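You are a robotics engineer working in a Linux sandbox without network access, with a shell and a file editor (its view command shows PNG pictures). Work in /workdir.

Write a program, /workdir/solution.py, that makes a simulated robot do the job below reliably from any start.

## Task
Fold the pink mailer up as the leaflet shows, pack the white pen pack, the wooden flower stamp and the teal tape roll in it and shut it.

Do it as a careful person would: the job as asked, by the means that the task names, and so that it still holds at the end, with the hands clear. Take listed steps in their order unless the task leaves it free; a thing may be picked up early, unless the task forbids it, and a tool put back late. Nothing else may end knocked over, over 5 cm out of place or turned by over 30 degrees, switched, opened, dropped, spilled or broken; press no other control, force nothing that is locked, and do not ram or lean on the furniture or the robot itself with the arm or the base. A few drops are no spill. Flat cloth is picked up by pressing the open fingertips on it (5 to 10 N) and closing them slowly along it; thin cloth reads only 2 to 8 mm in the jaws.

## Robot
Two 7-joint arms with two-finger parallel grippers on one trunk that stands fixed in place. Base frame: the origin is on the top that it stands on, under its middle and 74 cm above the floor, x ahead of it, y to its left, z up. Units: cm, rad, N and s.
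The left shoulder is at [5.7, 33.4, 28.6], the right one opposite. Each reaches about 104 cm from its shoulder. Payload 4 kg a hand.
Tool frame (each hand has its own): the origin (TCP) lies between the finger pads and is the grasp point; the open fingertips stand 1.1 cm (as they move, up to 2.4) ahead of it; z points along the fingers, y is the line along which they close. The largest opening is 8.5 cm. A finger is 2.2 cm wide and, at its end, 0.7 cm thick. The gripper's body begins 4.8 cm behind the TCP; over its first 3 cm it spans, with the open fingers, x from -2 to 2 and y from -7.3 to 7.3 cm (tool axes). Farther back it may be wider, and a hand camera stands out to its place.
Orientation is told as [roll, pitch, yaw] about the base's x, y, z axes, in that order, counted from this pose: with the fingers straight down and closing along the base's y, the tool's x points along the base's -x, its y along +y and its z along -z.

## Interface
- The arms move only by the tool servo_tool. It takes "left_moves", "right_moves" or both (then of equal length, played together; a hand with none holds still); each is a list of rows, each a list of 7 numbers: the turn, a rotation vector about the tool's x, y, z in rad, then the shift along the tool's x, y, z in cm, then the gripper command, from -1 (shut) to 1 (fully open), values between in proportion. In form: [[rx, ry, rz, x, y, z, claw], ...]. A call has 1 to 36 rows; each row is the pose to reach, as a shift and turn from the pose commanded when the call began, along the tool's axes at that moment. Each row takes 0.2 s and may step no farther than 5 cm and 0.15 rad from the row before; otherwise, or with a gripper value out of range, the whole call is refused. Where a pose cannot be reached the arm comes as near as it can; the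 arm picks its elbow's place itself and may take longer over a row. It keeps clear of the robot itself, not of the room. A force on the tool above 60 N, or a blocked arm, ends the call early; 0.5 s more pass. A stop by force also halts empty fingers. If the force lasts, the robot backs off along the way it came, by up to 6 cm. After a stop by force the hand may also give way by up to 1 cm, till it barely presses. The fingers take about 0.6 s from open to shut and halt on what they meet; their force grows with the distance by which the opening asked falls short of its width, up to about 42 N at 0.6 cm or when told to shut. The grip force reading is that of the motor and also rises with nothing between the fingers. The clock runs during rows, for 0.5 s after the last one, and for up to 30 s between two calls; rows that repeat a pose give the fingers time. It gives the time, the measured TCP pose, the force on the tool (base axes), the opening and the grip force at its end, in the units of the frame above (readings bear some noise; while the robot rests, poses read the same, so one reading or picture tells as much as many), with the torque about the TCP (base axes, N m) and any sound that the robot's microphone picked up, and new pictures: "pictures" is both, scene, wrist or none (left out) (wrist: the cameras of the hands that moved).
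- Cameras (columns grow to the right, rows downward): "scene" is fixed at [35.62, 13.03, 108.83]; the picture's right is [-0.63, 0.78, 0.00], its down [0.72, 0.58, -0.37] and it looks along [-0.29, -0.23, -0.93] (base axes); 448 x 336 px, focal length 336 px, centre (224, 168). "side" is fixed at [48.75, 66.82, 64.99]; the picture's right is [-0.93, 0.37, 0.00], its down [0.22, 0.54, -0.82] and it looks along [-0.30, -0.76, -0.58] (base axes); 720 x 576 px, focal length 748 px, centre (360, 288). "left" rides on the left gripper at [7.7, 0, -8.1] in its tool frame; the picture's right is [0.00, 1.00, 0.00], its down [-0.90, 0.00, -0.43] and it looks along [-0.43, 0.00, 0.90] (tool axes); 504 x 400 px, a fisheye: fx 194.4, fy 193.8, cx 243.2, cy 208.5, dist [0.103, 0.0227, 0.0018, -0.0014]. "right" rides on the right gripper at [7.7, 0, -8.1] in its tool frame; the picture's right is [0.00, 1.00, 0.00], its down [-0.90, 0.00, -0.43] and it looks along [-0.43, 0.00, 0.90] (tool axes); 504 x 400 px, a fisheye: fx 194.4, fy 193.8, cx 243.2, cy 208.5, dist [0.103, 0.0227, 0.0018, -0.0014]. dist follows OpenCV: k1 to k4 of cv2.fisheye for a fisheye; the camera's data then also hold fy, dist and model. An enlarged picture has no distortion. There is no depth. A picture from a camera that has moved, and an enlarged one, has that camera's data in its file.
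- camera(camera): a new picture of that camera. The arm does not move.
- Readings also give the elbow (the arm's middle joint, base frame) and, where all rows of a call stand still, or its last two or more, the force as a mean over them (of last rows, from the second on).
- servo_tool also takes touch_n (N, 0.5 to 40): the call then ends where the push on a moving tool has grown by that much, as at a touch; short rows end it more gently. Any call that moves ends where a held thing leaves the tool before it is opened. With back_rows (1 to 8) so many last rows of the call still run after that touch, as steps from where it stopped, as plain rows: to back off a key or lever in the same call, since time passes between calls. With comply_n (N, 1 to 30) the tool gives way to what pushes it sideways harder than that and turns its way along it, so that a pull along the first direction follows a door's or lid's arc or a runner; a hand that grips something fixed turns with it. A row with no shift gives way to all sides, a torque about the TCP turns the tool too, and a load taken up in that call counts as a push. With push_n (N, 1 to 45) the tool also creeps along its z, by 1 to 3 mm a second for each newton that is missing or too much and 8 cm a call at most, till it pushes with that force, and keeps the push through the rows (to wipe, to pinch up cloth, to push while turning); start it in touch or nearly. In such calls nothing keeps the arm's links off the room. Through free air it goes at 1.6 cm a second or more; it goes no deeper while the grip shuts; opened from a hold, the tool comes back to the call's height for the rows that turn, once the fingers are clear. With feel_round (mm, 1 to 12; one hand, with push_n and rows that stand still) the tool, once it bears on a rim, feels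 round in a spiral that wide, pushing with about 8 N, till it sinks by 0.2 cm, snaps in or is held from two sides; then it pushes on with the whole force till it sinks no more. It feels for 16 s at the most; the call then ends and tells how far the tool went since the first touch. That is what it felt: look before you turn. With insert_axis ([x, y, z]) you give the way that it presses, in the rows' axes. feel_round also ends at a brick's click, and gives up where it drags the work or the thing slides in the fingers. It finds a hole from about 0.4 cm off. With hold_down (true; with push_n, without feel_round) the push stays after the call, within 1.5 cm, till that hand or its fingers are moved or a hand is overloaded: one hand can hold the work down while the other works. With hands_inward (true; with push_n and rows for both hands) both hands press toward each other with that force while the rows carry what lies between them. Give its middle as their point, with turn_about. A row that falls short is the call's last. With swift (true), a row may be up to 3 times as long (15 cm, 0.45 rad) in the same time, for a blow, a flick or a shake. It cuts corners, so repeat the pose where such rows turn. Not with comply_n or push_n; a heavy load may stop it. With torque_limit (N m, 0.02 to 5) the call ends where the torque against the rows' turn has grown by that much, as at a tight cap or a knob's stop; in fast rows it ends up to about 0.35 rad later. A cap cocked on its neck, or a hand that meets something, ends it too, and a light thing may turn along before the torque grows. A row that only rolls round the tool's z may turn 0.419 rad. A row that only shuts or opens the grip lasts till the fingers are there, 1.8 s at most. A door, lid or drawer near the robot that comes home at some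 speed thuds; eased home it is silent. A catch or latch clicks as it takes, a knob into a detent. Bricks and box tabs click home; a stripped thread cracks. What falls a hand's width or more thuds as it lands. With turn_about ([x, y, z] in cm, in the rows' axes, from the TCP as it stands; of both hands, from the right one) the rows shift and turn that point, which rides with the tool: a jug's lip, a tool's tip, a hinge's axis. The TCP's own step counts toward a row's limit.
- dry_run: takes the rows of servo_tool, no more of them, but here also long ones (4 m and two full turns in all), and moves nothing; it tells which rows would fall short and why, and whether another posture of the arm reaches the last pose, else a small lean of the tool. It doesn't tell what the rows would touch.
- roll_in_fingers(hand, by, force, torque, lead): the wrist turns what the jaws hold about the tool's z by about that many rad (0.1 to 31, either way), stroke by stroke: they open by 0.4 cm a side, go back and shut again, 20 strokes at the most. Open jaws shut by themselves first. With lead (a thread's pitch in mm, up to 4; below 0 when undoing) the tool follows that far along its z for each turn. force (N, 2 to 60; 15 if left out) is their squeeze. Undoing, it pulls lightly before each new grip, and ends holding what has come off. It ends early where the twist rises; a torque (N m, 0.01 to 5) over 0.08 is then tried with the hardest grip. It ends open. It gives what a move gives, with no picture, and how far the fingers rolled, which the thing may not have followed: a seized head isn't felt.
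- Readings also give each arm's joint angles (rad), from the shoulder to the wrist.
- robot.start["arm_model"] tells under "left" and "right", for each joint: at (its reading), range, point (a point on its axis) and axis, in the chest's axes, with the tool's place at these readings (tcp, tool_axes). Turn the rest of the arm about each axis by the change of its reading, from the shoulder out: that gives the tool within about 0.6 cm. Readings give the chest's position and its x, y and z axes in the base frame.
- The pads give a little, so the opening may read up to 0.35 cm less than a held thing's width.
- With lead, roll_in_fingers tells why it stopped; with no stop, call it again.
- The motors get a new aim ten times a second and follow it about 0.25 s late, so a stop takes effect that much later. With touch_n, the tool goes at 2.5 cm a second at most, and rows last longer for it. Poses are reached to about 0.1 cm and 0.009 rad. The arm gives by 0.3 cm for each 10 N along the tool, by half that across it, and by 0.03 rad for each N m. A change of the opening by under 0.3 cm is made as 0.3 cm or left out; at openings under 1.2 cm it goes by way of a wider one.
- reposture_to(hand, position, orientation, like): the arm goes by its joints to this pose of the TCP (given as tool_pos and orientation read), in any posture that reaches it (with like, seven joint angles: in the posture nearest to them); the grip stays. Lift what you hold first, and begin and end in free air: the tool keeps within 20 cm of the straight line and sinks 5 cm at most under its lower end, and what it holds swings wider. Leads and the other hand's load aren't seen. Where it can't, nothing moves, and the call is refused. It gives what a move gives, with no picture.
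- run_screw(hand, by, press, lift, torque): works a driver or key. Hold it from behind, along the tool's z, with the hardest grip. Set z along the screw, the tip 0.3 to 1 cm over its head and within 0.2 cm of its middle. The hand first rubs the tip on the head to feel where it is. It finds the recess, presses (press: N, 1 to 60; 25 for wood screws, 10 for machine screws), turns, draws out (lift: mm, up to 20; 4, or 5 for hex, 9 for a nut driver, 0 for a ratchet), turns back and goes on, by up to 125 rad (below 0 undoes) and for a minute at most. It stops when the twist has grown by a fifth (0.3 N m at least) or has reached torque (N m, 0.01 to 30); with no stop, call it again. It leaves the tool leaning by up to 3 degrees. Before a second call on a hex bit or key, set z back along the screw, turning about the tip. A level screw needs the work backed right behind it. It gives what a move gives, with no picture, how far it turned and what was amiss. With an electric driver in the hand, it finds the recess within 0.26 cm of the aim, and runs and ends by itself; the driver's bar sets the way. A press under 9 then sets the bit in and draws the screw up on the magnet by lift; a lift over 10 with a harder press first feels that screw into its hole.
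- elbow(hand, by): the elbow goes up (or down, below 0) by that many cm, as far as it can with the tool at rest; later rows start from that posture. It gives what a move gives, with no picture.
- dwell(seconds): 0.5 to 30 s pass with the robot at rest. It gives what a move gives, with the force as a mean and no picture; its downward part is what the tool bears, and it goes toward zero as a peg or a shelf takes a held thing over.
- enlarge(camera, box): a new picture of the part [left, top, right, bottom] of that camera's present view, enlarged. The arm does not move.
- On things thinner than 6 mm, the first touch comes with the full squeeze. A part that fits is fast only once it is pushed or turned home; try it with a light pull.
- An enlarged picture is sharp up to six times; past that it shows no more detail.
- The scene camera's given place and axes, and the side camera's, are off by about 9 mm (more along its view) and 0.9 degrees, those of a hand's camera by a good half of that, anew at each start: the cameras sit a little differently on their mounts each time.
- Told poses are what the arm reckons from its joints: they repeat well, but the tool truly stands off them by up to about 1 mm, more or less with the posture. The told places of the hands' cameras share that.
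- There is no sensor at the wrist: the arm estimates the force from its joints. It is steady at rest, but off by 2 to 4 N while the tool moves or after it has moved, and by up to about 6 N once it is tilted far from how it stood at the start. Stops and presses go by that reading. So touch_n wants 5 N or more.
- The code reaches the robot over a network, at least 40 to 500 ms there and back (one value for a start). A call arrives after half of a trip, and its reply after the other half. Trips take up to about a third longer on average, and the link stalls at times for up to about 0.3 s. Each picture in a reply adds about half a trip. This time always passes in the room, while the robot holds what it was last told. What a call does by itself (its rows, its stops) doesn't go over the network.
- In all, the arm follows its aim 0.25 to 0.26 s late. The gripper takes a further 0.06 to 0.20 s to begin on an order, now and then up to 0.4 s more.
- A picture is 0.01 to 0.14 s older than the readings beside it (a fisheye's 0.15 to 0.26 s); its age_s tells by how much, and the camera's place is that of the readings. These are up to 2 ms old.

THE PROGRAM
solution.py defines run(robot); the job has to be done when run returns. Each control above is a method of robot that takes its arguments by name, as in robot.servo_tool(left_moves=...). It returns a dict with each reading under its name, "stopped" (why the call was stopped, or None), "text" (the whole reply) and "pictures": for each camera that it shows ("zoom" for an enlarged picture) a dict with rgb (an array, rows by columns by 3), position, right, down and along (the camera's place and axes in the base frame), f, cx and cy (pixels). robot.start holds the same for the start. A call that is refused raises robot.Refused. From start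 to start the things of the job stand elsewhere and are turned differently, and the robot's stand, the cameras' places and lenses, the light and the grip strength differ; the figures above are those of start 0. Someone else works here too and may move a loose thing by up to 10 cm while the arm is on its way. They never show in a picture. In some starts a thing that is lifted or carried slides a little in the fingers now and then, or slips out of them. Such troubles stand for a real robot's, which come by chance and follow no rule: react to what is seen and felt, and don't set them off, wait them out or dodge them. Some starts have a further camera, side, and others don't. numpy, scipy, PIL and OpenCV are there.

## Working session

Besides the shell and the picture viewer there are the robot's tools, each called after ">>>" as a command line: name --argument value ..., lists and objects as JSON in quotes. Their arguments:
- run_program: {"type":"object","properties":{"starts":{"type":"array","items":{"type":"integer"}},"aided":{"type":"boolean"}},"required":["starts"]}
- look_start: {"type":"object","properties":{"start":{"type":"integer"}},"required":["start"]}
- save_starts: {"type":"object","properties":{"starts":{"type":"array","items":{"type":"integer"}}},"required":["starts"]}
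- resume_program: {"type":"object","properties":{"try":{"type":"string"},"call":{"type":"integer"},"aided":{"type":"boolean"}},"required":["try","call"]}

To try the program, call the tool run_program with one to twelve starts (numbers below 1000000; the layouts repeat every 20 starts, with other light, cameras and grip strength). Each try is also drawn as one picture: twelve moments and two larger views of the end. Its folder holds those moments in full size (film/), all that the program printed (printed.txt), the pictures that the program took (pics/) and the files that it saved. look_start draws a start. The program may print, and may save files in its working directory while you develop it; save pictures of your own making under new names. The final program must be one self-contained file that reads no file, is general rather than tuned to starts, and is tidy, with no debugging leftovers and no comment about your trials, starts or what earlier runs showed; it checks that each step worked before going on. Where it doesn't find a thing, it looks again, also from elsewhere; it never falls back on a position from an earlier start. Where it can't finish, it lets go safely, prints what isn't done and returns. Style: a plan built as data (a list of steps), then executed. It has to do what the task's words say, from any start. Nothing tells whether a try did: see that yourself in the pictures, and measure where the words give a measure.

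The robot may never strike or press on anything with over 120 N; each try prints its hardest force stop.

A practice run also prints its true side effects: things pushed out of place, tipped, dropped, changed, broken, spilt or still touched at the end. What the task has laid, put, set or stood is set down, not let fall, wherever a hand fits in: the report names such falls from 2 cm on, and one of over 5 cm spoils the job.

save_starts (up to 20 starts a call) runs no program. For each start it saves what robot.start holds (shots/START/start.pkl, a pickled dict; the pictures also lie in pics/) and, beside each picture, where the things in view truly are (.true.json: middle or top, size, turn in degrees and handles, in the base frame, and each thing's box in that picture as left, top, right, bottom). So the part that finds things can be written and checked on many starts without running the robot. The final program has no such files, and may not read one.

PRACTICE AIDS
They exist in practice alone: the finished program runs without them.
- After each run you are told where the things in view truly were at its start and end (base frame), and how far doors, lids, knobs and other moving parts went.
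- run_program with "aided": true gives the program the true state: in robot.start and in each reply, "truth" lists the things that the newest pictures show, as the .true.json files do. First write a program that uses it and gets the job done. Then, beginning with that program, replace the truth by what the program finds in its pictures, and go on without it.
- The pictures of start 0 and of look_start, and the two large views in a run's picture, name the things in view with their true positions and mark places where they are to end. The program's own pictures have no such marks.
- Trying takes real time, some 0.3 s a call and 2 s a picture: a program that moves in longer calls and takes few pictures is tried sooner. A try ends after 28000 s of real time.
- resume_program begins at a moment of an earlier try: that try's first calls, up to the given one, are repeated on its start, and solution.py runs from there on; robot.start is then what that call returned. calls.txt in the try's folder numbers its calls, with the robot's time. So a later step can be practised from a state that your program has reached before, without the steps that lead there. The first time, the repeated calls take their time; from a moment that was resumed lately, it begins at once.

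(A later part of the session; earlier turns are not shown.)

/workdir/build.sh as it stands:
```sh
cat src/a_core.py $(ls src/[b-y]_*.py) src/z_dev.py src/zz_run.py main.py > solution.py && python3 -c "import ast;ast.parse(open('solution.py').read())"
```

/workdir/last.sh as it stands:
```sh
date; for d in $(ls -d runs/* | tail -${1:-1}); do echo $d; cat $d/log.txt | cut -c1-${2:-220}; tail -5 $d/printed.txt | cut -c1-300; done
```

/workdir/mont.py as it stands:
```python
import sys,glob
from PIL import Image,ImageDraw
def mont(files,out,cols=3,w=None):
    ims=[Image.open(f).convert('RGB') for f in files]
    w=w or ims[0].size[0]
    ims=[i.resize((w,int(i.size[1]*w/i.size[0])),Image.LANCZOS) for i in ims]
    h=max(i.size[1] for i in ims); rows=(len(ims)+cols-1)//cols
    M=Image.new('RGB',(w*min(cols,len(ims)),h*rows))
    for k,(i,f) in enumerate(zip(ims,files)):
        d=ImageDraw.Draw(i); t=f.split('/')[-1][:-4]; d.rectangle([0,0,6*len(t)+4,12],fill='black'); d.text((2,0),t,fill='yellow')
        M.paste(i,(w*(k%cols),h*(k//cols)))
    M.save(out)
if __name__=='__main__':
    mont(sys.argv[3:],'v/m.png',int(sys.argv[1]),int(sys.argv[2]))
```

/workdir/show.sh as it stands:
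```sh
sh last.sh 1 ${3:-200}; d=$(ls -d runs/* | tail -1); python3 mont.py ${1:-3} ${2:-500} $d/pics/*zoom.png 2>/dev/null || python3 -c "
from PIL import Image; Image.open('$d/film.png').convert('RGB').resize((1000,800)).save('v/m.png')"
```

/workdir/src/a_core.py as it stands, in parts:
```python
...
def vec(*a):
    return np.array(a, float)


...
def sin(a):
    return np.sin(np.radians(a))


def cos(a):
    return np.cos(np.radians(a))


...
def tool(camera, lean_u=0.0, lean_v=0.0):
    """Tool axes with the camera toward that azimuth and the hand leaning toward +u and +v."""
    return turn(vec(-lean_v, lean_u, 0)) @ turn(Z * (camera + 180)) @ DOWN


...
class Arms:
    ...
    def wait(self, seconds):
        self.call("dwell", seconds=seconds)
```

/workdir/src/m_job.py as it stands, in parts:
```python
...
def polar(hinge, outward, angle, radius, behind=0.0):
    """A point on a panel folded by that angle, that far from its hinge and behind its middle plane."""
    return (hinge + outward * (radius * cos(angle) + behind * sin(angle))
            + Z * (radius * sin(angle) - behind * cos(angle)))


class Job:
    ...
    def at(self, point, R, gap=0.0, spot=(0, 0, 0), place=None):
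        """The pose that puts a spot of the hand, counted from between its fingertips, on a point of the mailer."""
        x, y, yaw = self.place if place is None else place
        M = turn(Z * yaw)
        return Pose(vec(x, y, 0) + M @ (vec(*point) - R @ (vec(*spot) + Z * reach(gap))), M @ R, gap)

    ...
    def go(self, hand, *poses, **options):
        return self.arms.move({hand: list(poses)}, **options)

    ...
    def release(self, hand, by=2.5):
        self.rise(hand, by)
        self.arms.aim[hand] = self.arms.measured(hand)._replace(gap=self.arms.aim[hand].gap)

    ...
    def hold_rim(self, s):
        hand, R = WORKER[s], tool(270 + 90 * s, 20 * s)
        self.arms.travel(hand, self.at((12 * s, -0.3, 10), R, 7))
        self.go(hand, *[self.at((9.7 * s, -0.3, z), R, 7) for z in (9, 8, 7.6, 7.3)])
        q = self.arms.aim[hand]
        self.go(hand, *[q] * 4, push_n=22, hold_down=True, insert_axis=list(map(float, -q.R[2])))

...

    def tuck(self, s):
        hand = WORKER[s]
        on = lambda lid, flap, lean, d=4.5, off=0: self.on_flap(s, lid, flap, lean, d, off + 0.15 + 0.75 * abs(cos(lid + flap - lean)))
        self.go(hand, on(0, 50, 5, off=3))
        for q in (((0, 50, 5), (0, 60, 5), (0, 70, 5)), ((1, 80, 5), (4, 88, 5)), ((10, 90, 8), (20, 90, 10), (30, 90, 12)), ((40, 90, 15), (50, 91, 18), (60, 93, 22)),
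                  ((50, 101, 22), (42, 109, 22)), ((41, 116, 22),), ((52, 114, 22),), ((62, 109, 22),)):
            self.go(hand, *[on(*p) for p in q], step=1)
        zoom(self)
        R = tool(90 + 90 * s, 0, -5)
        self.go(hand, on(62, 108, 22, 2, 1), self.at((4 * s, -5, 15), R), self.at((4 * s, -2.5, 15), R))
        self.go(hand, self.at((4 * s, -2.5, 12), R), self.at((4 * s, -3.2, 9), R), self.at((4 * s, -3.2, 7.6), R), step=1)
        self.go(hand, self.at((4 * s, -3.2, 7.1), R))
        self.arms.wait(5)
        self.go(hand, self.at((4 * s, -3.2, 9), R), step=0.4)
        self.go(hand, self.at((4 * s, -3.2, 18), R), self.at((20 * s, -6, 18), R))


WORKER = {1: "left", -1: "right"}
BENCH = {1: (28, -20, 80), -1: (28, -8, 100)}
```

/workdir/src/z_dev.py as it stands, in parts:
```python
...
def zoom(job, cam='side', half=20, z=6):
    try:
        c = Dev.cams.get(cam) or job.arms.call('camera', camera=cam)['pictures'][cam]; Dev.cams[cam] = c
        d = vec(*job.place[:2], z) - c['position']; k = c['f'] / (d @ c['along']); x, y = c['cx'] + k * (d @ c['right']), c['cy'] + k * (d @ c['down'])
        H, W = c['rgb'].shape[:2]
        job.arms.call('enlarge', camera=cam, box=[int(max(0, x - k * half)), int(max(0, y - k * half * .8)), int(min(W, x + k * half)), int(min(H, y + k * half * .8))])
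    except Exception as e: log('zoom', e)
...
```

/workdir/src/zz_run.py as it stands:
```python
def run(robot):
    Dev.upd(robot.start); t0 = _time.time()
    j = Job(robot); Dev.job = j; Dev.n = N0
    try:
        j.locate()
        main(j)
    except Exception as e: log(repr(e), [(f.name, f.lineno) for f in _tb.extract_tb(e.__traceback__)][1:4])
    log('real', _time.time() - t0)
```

```bash
cd /workdir; sh show.sh 4 400 150
```

```text
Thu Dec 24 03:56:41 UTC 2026
runs/047_start7
  place [27.7  -8.1  99.11]
#145 374s L(4.4,5.2,21.7|6.0) F(-1,2,2) d(0.0,0.0,0|0) bw=90 fw=90 lbe=90 liw=87 llw=89 low=90 lwt=92 l=-3 rlw=90 rwt=85
#146 376s L(4.4,5.2,21.7|0.3) F(-1,-0,0) d(0.0,0.0,0|0) l-
#147 379s L(4.5,7.4,18.2|0.3) F(2,0,6) d(0.0,0.0,1|0) bw=86 lbe=89 l=-28 tf=89
#148 382s L(4.5,7.4,18.2|0.3) F(2,1,5) R(-9.8,-0.4,7.3|7.2) F(2,1,21) d(0.0,0.0,1|0) 
#149 383s L(4.5,1.2,20.0|0.3) F(-1,1,1) d(0.0,0.0,1|0) bw=90 lbe=90 l=3 tf=50
#150 385s L(4.4,1.3,19.9|2.5) F(-2,0,-1) d(0.0,0.0,1|0) tf=49 l-
#151 387s L(4.5,-0.0,25.3|0.0) F(-1,-1,-1) d(0.0,0.0,1|0) 
#152 389s L(4.5,4.1,23.0|0.0) F(-0,-1,0) d(0.0,0.0,1|0) 
#153 391s L(4.4,1.2,19.3|0.0) F(-1,0,2) d(0.0,0.0,1|0) l=4 tf=59
#154 392s L(4.4,-0.0,17.4|0.0) F(1,0,5) d(0.0,0.0,1|0) l=9 tf=81
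#155 395s L(4.5,-3.9,14.2|0.0) F(-1,-0,5) d(0.0,0.0,1|0) bw=91 l=34 tf=82
#156 397s L(4.5,-6.2,8.7|0.0) F(-0,-2,3) d(0.0,0.0,1|0) l=65 rfe=90 bw-
#157 399s L(4.5,-4.4,11.2|0.0) F(-1,-5,1) d(0.0,0.0,1|0) l=51 tf=95
#158 400s L(4.5,-3.9,11.1|0.0) F(-0,-5,3) d(0.0,0.1,1|0) tf=103
#159 402s L(4.5,-4.7,9.6|0.0) F(-1,-3,4) d(0.0,0.1,1|0) fw=91 l=59 tf=99
#160 403s L(4.5,-5.4,8.0|0.0) F(0,-6,6) d(0.0,0.1,1|0) l=69 rwt=84 tf=92
#163 406s L(3.9,-2.6,15.0|0.0) F(-1,-4,2) d(0.0,0.2,2|0) bw=89 l=40 riw=95 tf=60 lbe- rfe-
#164 409s L(4.1,-3.0,10.9|0.0) F(1,0,3) d(0.3,1.8,12|0) bw=90 l=66 rfe=90 tf=64 riw- >> stopped in row 5 (right hand): the held thing left the tool; t
#165 411s L(4.0,-3.2,7.6|0.0) F(-0,-1,4) d(0.2,2.2,15|0) l=83 riw=95 tf=63 bw-
#166 412s L(4.0,-3.3,7.2|0.0) F(1,-3,5) d(0.2,2.2,15|0) l=85 tf=62
#167 418s L(4.0,-3.3,7.2|0.0) F(1,-3,5) R(-9.9,-0.2,5.5|7.6) F(-0,2,6) d(0.2,2.3,15|0) tf=61
#168 420s L(4.0,-3.2,8.9|0.0) F(1,1,-0) d(0.1,2.4,16|0) l=75 tf=60
#169 423s L(20.0,-5.9,17.9|0.0) F(-2,0,0) d(0.1,2.4,16|0) bw=91 l=52 tf=56 rfe-
#170 424s R(-9.8,-0.2,7.8|7.2) F(2,-0,1) d(0.2,2.4,15|0) 
#171 440s L(20.0,-5.9,17.9|0.0) F(-2,-0,0) R(-9.7,-0.2,7.7|7.0) F(2,0,1) d(0.3,2.5,15|0) 
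real 169.63470935821533
```

View /workdir/v/m.png

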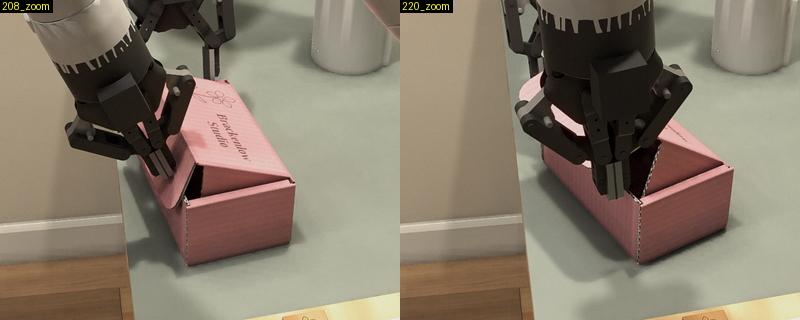

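```bash
cd /workdir; python3 - <<'E'
s=open('src/m_job.py').read()
a=s.index('    def tuck('); b=s.index('WORKER = ')
s=s[:a]+'''    def tuck(self, s):
        hand = WORKER[s]

        def on(lid, flap, lean, d=4.9, off=0.0):
            a, R = lid + flap, tool(90 + 90 * s, 10 * s, -lean)
            n = vec(0, cos(a), sin(a))
            off += 0.15 + 1.1 * abs(n @ R[:, 0]) + 0.75 * abs(n @ R[:, 1])
            return self.at(polar(polar(vec(1.8 * s, 5.15, 7.48), Y, 90 + lid, 10.02), Y, 90 + a, d, off), R)

        self.go(hand, on(0, 50, 0, 5.4, 3))
        for q in (((0, 50, 0, 5.4), (1, 60, 0, 5.3), (3, 70, 3, 5.1)), ((5, 80, 5), (7, 88, 5)), ((12, 90, 8), (20, 90, 10), (30, 90, 12)), ((40, 90, 15), (50, 91, 18), (59, 93, 24)),
                  ((50, 97, 24), (39, 105, 24)), ((36, 117, 24),), ((46, 117, 24),), ((54, 115, 24),), ((60, 111, 24),)):
            self.go(hand, *[on(*p) for p in q], step=1)
        zoom(self)
        R = tool(90 + 90 * s, 10 * s, -5)
        self.go(hand, on(60, 109, 24, 3, 1), self.at((2 * s, -6, 16), R), self.at((2 * s, -2, 16), R))
        self.go(hand, self.at((2 * s, -2, 12.5), R), self.at((2 * s, -3, 10), R), self.at((2 * s, -3.3, 7.8), R), step=1)
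        self.go(hand, self.at((2 * s, -3.3, 7.3), R))
        self.arms.wait(5)
        self.go(hand, self.at((2 * s, -3.3, 9), R), step=0.4)
        self.go(hand, self.at((4 * s, -3.3, 18), R), self.at((20 * s, -6, 18), R))


'''+s[b:]
s=s.replace("push_n=22","push_n=30")
open('src/m_job.py','w').write(s)
E
cat > main.py <<'E'
N0 = 151
def main(j):
    j.arms.aim['right']=j.arms.aim['right']._replace(gap=7)
    j.tuck(1); j.release('right'); j.arms.wait(15); zoom(j)
E
sh build.sh
```

```text
(no output)
```

>>> resume_program --try "047_start7" --call 151 --aided true

```text
start 7: the program ran to its end; ended at 410 s after 14 calls; force stops 1, the hardest at 60 N; side effects: mailer flap is still touched; mailer left roll is still touched; picture: runs/048_start7/film.png
truly, at the start (base frame, cm): pink mailer middle [22.4, -19.7, 0.2], turned 72.0 degrees; white pen pack middle [9.0, 14.7, 1.8], turned 95.0 degrees; pink mailer inside top [22.0, -19.5, 0.3], turned 72.0 degrees; wooden flower stamp middle [21.9, 14.0, 1.8], turned -175.0 degrees; teal tape roll middle [29.3, 18.2, 1.7], turned 95.0 degrees; pink mailer right inner wall middle [28.6, 0.2, 0.2], turned to 0.0 degrees (shut 90.0, open 0.0); pink mailer right wall top middle [27.5, -3.5, 0.2], turned to 0.0 degrees (shut 90.0, open 0.0); pink mailer front wall middle [30.7, -22.3, 0.2], turned to -0.0 degrees (shut 90.0, open 0.0); pink mailer right front ear middle [34.0, -11.5, 0.2], turned to -0.0 degrees (shut 90.0, open 0.0); pink mailer right outer wall middle [26.3, -7.3, 0.2], turned to -0.0 degrees (shut 90.0, open 0.0); pink mailer left front ear middle [27.2, -33.0, 0.2], turned to -0.0 degrees (shut 90.0, open 0.0); order board middle [17.0, 15.5, 0.5], turned 95.0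 degrees; pink mailer right back ear middle [17.5, -6.3, 0.2], turned to 0.0 degrees (shut 90.0, open 0.0); pink mailer left outer wall middle [18.4, -32.1, 0.2], turned to -0.0 degrees (shut 90.0, open 0.0); pink mailer left wall top middle [17.2, -35.9, 0.2], turned to 0.0 degrees (shut 90.0, open 0.0)
truly, at the end (base frame, cm): pink mailer middle [25.9, -8.1, 0.2], turned 109.0 degrees; white pen pack middle [9.0, 14.7, 1.8], turned 95.0 degrees; pink mailer inside top [25.5, -8.2, 0.3], turned 109.0 degrees; wooden flower stamp middle [21.9, 14.0, 1.8], turned -175.0 degrees; teal tape roll middle [29.3, 18.2, 1.7], turned 95.0 degrees; pink mailer left wall top middle [28.8, -16.6, 7.4], turned to 92.4 degrees (shut 90.0, open 0.0); pink mailer left lid wing middle [28.8, -15.9, 8.9], turned to 88.9 degrees (shut 90.0, open 0.0); pink mailer tuck flap middle [30.6, -6.5, 13.0], turned to 68.7 degrees (shut 90.0, open 0.0); pink mailer left outer wall middle [29.0, -16.9, 3.8], turned to 89.9 degrees (shut 90.0, open 0.0); pink mailer left inner wall middle [28.7, -16.3, 3.9], turned to 87.0 degrees (shut 90.0, open 0.0); pink mailer lid middle [24.4, -8.6, 10.9], turned to 46.4 degrees (shut 90.0, open 0.0); pink mailer right lid wing middle [23.4, -0.3, 8.9], turned to 89.8 degrees (shut 90.0, open 0.0); pink mailer front wall middle [30.8, -6.4, 3.8], turned to 89.5 degrees (shut 90.0, open 0.0); pink mailer right wall top middle [22.9, 0.4, 7.5], turned to 84.8 degrees (shut 90.0, open 0.0); pink mailer back wall middle [21.0, -9.8, 3.8], turned to 89.5 degrees (shut 90.0, open 0.0); pink mailer right inner wall middle [23.1, 0.0, 4.0], turned to 94.6 degrees (shut 90.0, open 0.0)
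truly, parts that move: pink mailer right inner wall turns from 90 (shut) to 0 (open) degrees: 0 at the start, 0 to 94.6 on the way, 94.6 at the end; pink mailer right wall top turns from 90 (shut) to 0 (open) degrees: 0 at the start, 0 to 85.3 on the way, 84.8 at the end; pink mailer front wall turns from 90 (shut) to 0 (open) degrees: -0 at the start, -0 to 90.1 on the way, 89.5 at the end; pink mailer right front ear turns from 90 (shut) to 0 (open) degrees: -0 at the start, -0 to 89.5 on the way, 89.5 at the end; pink mailer right outer wall turns from 90 (shut) to 0 (open) degrees: -0 at the start, -0 to 89.6 on the way, 89.6 at the end; pink mailer left front ear turns from 90 (shut) to 0 (open) degrees: -0 at the start, -0 to -0 on the way, -0 at the end; pink mailer right back ear turns from 90 (shut) to 0 (open) degrees: 0 at the start, 0 to 0 on the way, 0 at the end; pink mailer left outer wall turns from 90 (shut) to 0 (open) degrees: -0 at the start, -0 to 90.2 on the way, 89.9 at the end
```

```bash
cd /workdir; sh show.sh 4 500 150
```

```text
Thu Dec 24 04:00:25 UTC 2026
runs/048_start7
  place [27.7  -8.1  99.85]
#152 389s L(1.8,3.5,23.7|0.0) F(-0,-0,-0) d(0.0,0.0,0|0) bw=90 fw=90 lbe=90 liw=87 llw=89 low=90 lwt=92 rlw=90 rwt=85 tf=49
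#153 391s L(1.8,0.0,19.5|0.0) F(-0,3,1) d(0.0,0.0,0|0) l=5 tf=64
#154 393s L(1.7,-0.9,17.3|0.0) F(-1,1,5) d(0.0,0.0,0|0) l=9 tf=84
#155 395s L(1.8,-4.2,14.2|0.0) F(-1,1,5) d(0.0,0.0,0|0) bw=91 l=31 tf=86
#156 398s L(1.8,-6.4,8.6|0.0) F(-0,-2,2) d(0.0,0.0,0|0) l=62 rfe=90 bw-
#157 400s L(1.8,-4.6,11.7|0.0) F(-1,-3,2) d(0.0,0.0,0|0) l=46 tf=95
#158 401s L(1.8,-3.6,11.6|0.0) F(-0,-5,2) d(0.0,0.0,0|0) l=43 tf=108
#159 402s L(1.8,-4.3,10.0|0.0) F(1,-2,3) d(0.0,0.0,0|0) l=53 tf=109
#160 404s L(1.7,-4.7,8.8|0.0) F(0,-1,5) d(0.0,0.1,0|0) l=60
#161 405s L(1.7,-5.1,7.8|0.0) F(-2,-1,2) d(0.0,0.1,0|0) l=64 tf=106
#164 408s L(1.9,-1.9,15.9|0.0) F(-1,1,-0) d(0.0,0.1,0|0) bw=89 l=36 riw=94 tf=62 lbe- rfe-
#165 410s L(1.9,-2.4,13.7|0.0) F(-2,1,1) d(0.3,1.8,9|0) bw=90 l=46 rfe=90 tf=69 riw- >> stopped in row 5 (right hand): the force on the tool passed it
Failed('stopped in row 5 (right hand): the force on the tool passed its limit at 60 N (the readings are from after the stop); the commanded pose is no
real 72.29008865356445
```

View /workdir/v/m.png

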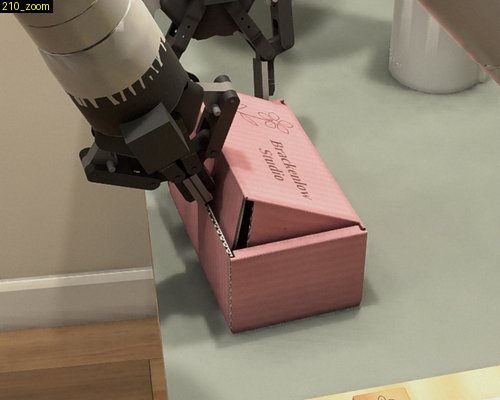

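```bash
cd /workdir; python3 - <<'E'
s=open('src/m_job.py').read()
a='''        zoom(self)
        R = tool(90 + 90 * s, 10 * s, -5)
        self.go(hand, on(60, 109, 24, 3, 1), self.at((2 * s, -6, 16), R), self.at((2 * s, -2, 16), R))
'''
assert a in s
s=s.replace(a,'''
    def shut(self, s):
        hand, R = WORKER[s], tool(90 + 90 * s, 10 * s, -24)
        self.go(hand, self.at((1.8 * s, -7.5, 7.9), R), step=0.6)
        R = tool(90 + 90 * s, 10 * s, -5)
        self.go(hand, self.at((2 * s, -7.5, 15.5), R), self.at((2 * s, -2, 15.5), R))
''')
open('src/m_job.py','w').write(s)
E
cat > main.py <<'E'
N0 = 161
def main(j):
    j.arms.aim['right']=j.arms.aim['right']._replace(gap=7)
    j.shut(1); j.release('right'); j.arms.wait(15); zoom(j)
E
sh build.sh
```

```text
(no output)
```

>>> resume_program --try "048_start7" --call 161 --aided true

```text
start 7: the program ran to its end; ended at 444 s after 12 calls; force stops 0; side effects: none; picture: runs/049_start7/film.png
truly, at the start (base frame, cm): pink mailer middle [22.4, -19.7, 0.2], turned 72.0 degrees; white pen pack middle [9.0, 14.7, 1.8], turned 95.0 degrees; pink mailer inside top [22.0, -19.5, 0.3], turned 72.0 degrees; wooden flower stamp middle [21.9, 14.0, 1.8], turned -175.0 degrees; teal tape roll middle [29.3, 18.2, 1.7], turned 95.0 degrees; pink mailer right inner wall middle [28.6, 0.2, 0.2], turned to 0.0 degrees (shut 90.0, open 0.0); pink mailer right wall top middle [27.5, -3.5, 0.2], turned to 0.0 degrees (shut 90.0, open 0.0); pink mailer front wall middle [30.7, -22.3, 0.2], turned to -0.0 degrees (shut 90.0, open 0.0); pink mailer right front ear middle [34.0, -11.5, 0.2], turned to -0.0 degrees (shut 90.0, open 0.0); pink mailer right outer wall middle [26.3, -7.3,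 0.2], turned to -0.0 degrees (shut 90.0, open 0.0); pink mailer left front ear middle [27.2, -33.0, 0.2], turned to -0.0 degrees (shut 90.0, open 0.0); order board middle [17.0, 15.5, 0.5], turned 95.0 degrees; pink mailer right back ear middle [17.5, -6.3, 0.2], turned to 0.0 degrees (shut 90.0, open 0.0); pink mailer left outer wall middle [18.4, -32.1, 0.2], turned to -0.0 degrees (shut 90.0, open 0.0); pink mailer left wall top middle [17.2, -35.9, 0.2], turned to 0.0 degrees (shut 90.0, open 0.0)
truly, at the end (base frame, cm): pink mailer middle [22.9, -8.0, 0.2], turned 112.0 degrees; white pen pack middle [9.0, 14.7, 1.8], turned 95.0 degrees; pink mailer inside top [22.5, -8.1, 0.3], turned 112.0 degrees; wooden flower stamp middle [21.9, 14.0, 1.8], turned -175.0 degrees; teal tape roll middle [29.3, 18.2, 1.7], turned 95.0 degrees; pink mailer left wall top middle [26.3, -16.3, 7.5], turned to 90.8 degrees (shut 90.0, open 0.0); pink mailer left lid wing middle [25.6, -15.8, 10.5], turned to 88.7 degrees (shut 90.0, open 0.0); pink mailer left outer wall middle [26.5, -16.6, 3.8], turned to 89.6 degrees (shut 90.0, open 0.0); pink mailer left inner wall middle [26.2, -16.0, 3.9], turned to 88.6 degrees (shut 90.0, open 0.0); pink mailer lid middle [20.3, -9.1, 11.9], turned to 28.6 degrees (shut 90.0, open 0.0); pink mailer front wall middle [27.7, -6.0, 3.8], turned to 89.5 degrees (shut 90.0, open 0.0); pink mailer tuck flap middle [25.5, -6.9, 15.9], turned to 66.9 degrees (shut 90.0, open 0.0); pink mailer back wall middle [18.1, -10.0, 3.8], turned to 89.8 degrees (shut 90.0, open 0.0); pink mailer right lid wing middle [19.3, -0.6, 10.5], turned to 89.6 degrees (shut 90.0, open 0.0); pink mailer right wall top middle [19.5, 0.4, 7.5], turned to 84.5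 degrees (shut 90.0, open 0.0); pink mailer right inner wall middle [19.6, 0.0, 4.0], turned to 94.9 degrees (shut 90.0, open 0.0)
truly, parts that move: pink mailer right inner wall turns from 90 (shut) to 0 (open) degrees: 0 at the start, 0 to 94.9 on the way, 94.9 at the end; pink mailer right wall top turns from 90 (shut) to 0 (open) degrees: 0 at the start, 0 to 85.3 on the way, 84.5 at the end; pink mailer front wall turns from 90 (shut) to 0 (open) degrees: -0 at the start, -0 to 90.1 on the way, 89.5 at the end; pink mailer right front ear turns from 90 (shut) to 0 (open) degrees: -0 at the start, -0 to 89.5 on the way, 89.5 at the end; pink mailer right outer wall turns from 90 (shut) to 0 (open) degrees: -0 at the start, -0 to -0 on the way, -0 at the end; pink mailer left front ear turns from 90 (shut) to 0 (open) degrees: -0 at the start, -0 to -0 on the way, -0 at the end; pink mailer right back ear turns from 90 (shut) to 0 (open) degrees: 0 at the start, 0 to 0 on the way, 0 at the end; pink mailer left outer wall turns from 90 (shut) to 0 (open) degrees: -0 at the start, -0 to 90.3 on the way, 89.6 at the end
```

```bash
cd /workdir; sh show.sh 4 500 150
```

```text
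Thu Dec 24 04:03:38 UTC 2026
runs/049_start7
  place [27.6  -8.1  99.85]
#162 407s L(1.8,-7.5,7.7|0.0) F(0,0,0) d(0.0,0.0,0|0) fw=89 lbe=90 liw=87 llw=89 low=90 lwt=92 l=52 rfe=90 rlw=90 rwt=85 tf=90
#163 409s L(2.1,-2.0,15.5|0.0) F(-1,-3,1) d(0.0,0.0,0|0) bw=87 l=6 tf=101 rfe-
#164 413s L(2.1,-3.3,7.7|0.0) F(-0,-1,2) d(0.3,2.0,13|0) l=44 rfe=90 tf=113 bw- >> stopped in row 9 (right hand): the held thing left the tool; the co
#165 414s L(2.0,-3.3,7.9|0.0) F(1,1,2) d(0.9,3.8,12|0) fw=90 lbe=89 liw=88 lwt=91 l=35 rwt=84 tf=91
#166 415s L(2.1,-3.3,7.3|0.0) F(-0,1,2) d(1.0,4.4,12|0) lbe=90 liw=89 l=38 tf=90
#167 421s L(2.0,-3.3,7.3|0.0) F(-0,2,2) R(-9.8,-0.2,5.2|7.0) F(3,-1,3) d(1.0,4.4,12|0) 
#168 423s L(2.0,-3.3,9.0|0.0) F(-0,-0,-0) d(0.9,4.6,12|0) l=34 tf=80
#169 425s L(20.0,-6.0,18.0|0.0) F(-3,-1,0) d(0.9,4.6,12|0) bw=90 l=29 riw=95 tf=67 rfe- rwt-
#170 427s R(-9.8,-0.3,7.8|7.0) F(2,1,-1) d(0.9,4.6,12|0) rwt=84 riw-
#171 443s L(20.1,-6.0,18.0|0.0) F(-3,-0,1) R(-9.8,-0.3,7.7|7.0) F(2,1,-1) d(0.9,4.6,12|0) 
real 75.53340744972229
```

View /workdir/v/m.png

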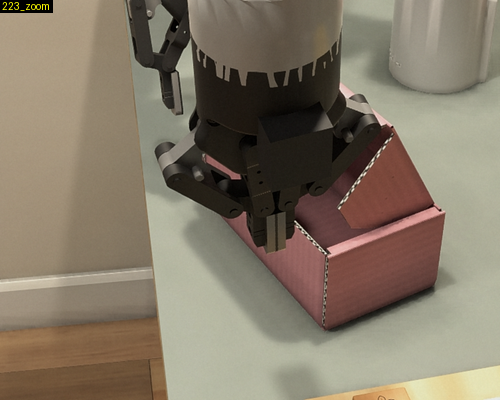

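```bash
cd /workdir && ls && cat build.sh && cat src/a_core.py
```

```text
build.sh
e1.py
e2.py
fake.py
k1.py
last.sh
lib0.py
log.txt
main.py
mkstarts.py
mont.py
pics
rect.py
runs
shots
show.sh
solution.py
src
start0
t1.py
v
cat src/a_core.py $(ls src/[b-y]_*.py) src/z_dev.py src/zz_run.py main.py > solution.py && python3 -c "import ast;ast.parse(open('solution.py').read())"
"""Fold the pink mailer, pack the pen pack, the stamp and the tape roll in it, and shut it.

Lengths are in cm and angles in degrees. The mailer's own frame has its origin on the table under
the middle of its floor, u along the floor's long side, v toward the lid and z up.
"""
import re
from collections import namedtuple

import cv2
import numpy as np
from scipy import ndimage, optimize
from scipy.spatial.transform import Rotation

# ---------------------------------------------------------------- geometry

X, Y, Z = np.eye(3)
HANDS = ("left", "right")
DOWN = np.diag([-1.0, 1.0, -1.0])
FULL = 8.5
UPPER_ARM, FOREARM, WRIST = 42.1, 31.4, 31.0
MIRROR = {"left": -1, "right": 1}
SWIVEL = {"left": (-35, 55), "right": (0, 55)}
HOME = {"left": (32, 12, 22), "right": (44, -32, 20)}
BRISK = {"step": 8.0, "twist": 20.0, "swift": True}
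Pose = namedtuple("Pose", "p R gap")


class Failed(Exception):
    """A step could not be done."""


def vec(*a):
    return np.array(a, float)


def unit(v):
    return np.asarray(v, float) / np.linalg.norm(v)


def sin(a):
    return np.sin(np.radians(a))


def cos(a):
    return np.cos(np.radians(a))


def wrap(a):
    return (a + 180) % 360 - 180


def azimuth(v):
    return np.degrees(np.arctan2(v[1], v[0]))


def turn(rotvec):
    """The rotation matrix of a rotation vector in degrees."""
    return cv2.Rodrigues(np.radians(np.asarray(rotvec, float)))[0]


def tool(camera, lean_u=0.0, lean_v=0.0):
    """Tool axes with the camera toward that azimuth and the hand leaning toward +u and +v."""
    return turn(vec(-lean_v, lean_u, 0)) @ turn(Z * (camera + 180)) @ DOWN


def tool_angles(R):
    """The inverse of tool()."""
    up = -R[:, 2]
    lean = up[:2] * np.degrees(np.arccos(np.clip(up[2], -1, 1))) / max(np.hypot(*up[:2]), 1e-9)
    return vec(azimuth(turn(vec(lean[1], -lean[0], 0)) @ R[:, 0]), *lean)


def reach(gap):
    """How far the fingertips stand ahead of the TCP at this opening."""
    return float(np.interp(gap, [0, 2, 4, 6, 7.5, FULL], [2.4, 2.38, 2.2, 1.85, 1.45, 1.1]))


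# ---------------------------------------------------------------- arms


class Arms:
    """Moves the hands through poses given in the base frame."""

    def __init__(self, robot):
        self.robot = robot
        self.last = robot.start
        self.aim = {hand: self.measured(hand) for hand in HANDS}
        chest = vec(*self.last["chest position"])
        self.shoulder = {"left": chest + vec(5.7, 33.4, 0), "right": chest + vec(5.7, -33.4, 0)}

    def call(self, name, **arguments):
        reply = getattr(self.robot, name)(**arguments)
        if "left_tool_pos" in reply:
            self.last = reply
        return reply

    def measured(self, hand):
        R = Rotation.from_euler("xyz", self.last[hand + "_orientation"]).as_matrix() @ DOWN
        gap = float(np.clip(self.last[hand + "_gripper_width"], 0, FULL))
        return Pose(vec(*self.last[hand + "_tool_pos"]), R, gap)

    def force(self, hand):
        return vec(*self.last[hand + "_wrist_force"])

    def move(self, paths, step=4.0, twist=8.0, laden=False, **options):
        """Run each hand through its list of poses, in rows of at most that shift and turn.

        Returns why the move was cut short, or None.
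        """
        rows = {hand: [] for hand in paths}
        now = dict(self.aim)
        for k in range(max(map(len, paths.values()))):
            goal = {hand: path[min(k, len(path) - 1)] for hand, path in paths.items()}
            spin = {h: Rotation.from_matrix(now[h].R.T @ goal[h].R).as_rotvec(degrees=True) for h in goal}
            need = max(max(np.linalg.norm(goal[h].p - now[h].p) / step, np.linalg.norm(spin[h]) / twist) for h in goal)
            for t in np.linspace(0, 1, max(int(np.ceil(need - 1e-6)), 1) + 1)[1:]:
                for h, g in goal.items():
                    rows[h].append(Pose(now[h].p + t * (g.p - now[h].p), now[h].R @ turn(t * spin[h]), g.gap))
            now.update(goal)
        first, total = 0, max(map(len, rows.values()))
        while first < total:
            part = {hand: rows[hand][first:first + 36] for hand in rows}
            moves = {hand + "_moves": [self.row(self.aim[hand], pose) for pose in part[hand]] for hand in part}
            reply = self.call("servo_tool", **moves, **options)
            why = reply["stopped"] or ("out of reach" if "out of reach" in reply["text"] else None)
            for hand, poses in part.items():
                self.aim[hand] = poses[-1]
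                if why or "push_n" in options:
                    self.aim[hand] = self.measured(hand)._replace(gap=poses[-1].gap)
            if why and not laden and "left the tool" in reply["text"]:
                done = first + int(re.search(r"row (\d+)", reply["text"]).group(1)) - 1
                return self.move({hand: rows[hand][done:] for hand in rows}, step, twist, **options)
            if why:
                return why
            first += 36
        return None

    @staticmethod
    def row(start, pose):
        spin = Rotation.from_matrix(start.R.T @ pose.R).as_rotvec()
        return [*map(float, spin), *map(float, start.R.T @ (pose.p - start.p)), 2 * pose.gap / FULL - 1]

    def swivel(self, hand):
        """How far the elbow is swung outward from its highest place."""
        pose = self.aim[hand]
        n = unit(pose.p - WRIST * pose.R[:, 2] - self.shoulder[hand])
        up, elbow = unit(Z - n[2] * n), vec(*self.last[hand + "_elbow"]) - self.shoulder[hand]
        return MIRROR[hand] * azimuth((elbow @ up, elbow @ np.cross(n, up)))

    def posture(self, hand, pose, swivel):
        """The joint angles that reach the pose with the elbow swung outward by that much."""
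        line = pose.p - WRIST * pose.R[:, 2] - self.shoulder[hand]
        d, n = np.linalg.norm(line), unit(line)
        up = turn(n * MIRROR[hand] * swivel) @ unit(Z - n[2] * n)
        along = np.clip((UPPER_ARM ** 2 + d ** 2 - FOREARM ** 2) / (2 * UPPER_ARM * d), -1, 1)
        upper = along * n + np.sqrt(1 - along ** 2) * up
        R, joints = np.eye(3), []
        for link in (upper, unit(line - UPPER_ARM * upper), pose.R[:, 2]):
            local = R.T @ link
            spin, bend = azimuth(local), np.degrees(np.arccos(np.clip(local[2], -1, 1)))
            joints += [-MIRROR[hand] * spin, bend]
            R = R @ turn(Z * spin) @ turn(Y * bend)
        return vec(-joints[0], *joints[1:], -MIRROR[hand] * azimuth(-R.T @ pose.R[:, 0]))

    def travel(self, hand, goal, height=0.0):
        """Take a hand through free air: up to that height, across, and down to the goal.

        A turn of the wrist that would swing the elbow too far is made by the joints, at the hand's home.
        """
        start, end = (q._replace(p=vec(*q.p[:2], max(q.p[2], height))) for q in (self.aim[hand], goal))
        low, high = SWIVEL[hand]
        roll = self.posture(hand, end, 0)[6] - self.posture(hand, start, 0)[6]
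        if abs(roll) > 120 or abs(roll) > 35 and not low < self.swivel(hand) + 0.42 * roll < high:
            self.go_home(hand, goal.R, height)
            start = self.aim[hand]._replace(p=vec(*HOME[hand][:2], max(HOME[hand][2], height)))
        return self.move({hand: [start, end, goal]}, **BRISK)

    def go_home(self, hand, R=None, height=0.0):
        """Take a hand out of the way, and give it these tool axes there."""
        now = self.aim[hand]
        home = now._replace(p=vec(*HOME[hand][:2], max(HOME[hand][2], height)))
        self.move({hand: [now._replace(p=vec(*now.p[:2], max(now.p[2], height))), home]}, **BRISK)
        if R is not None:
            self.aim[hand] = home._replace(R=R)
            joints = self.posture(hand, self.aim[hand], np.mean(SWIVEL[hand]))
            self.call("reposture_to", hand=hand, position=home.p.tolist(), like=np.radians(joints).tolist(),
                      orientation=Rotation.from_matrix(R @ DOWN).as_euler("xyz").tolist())

    def wait(self, seconds):
        self.call("dwell", seconds=seconds)
```

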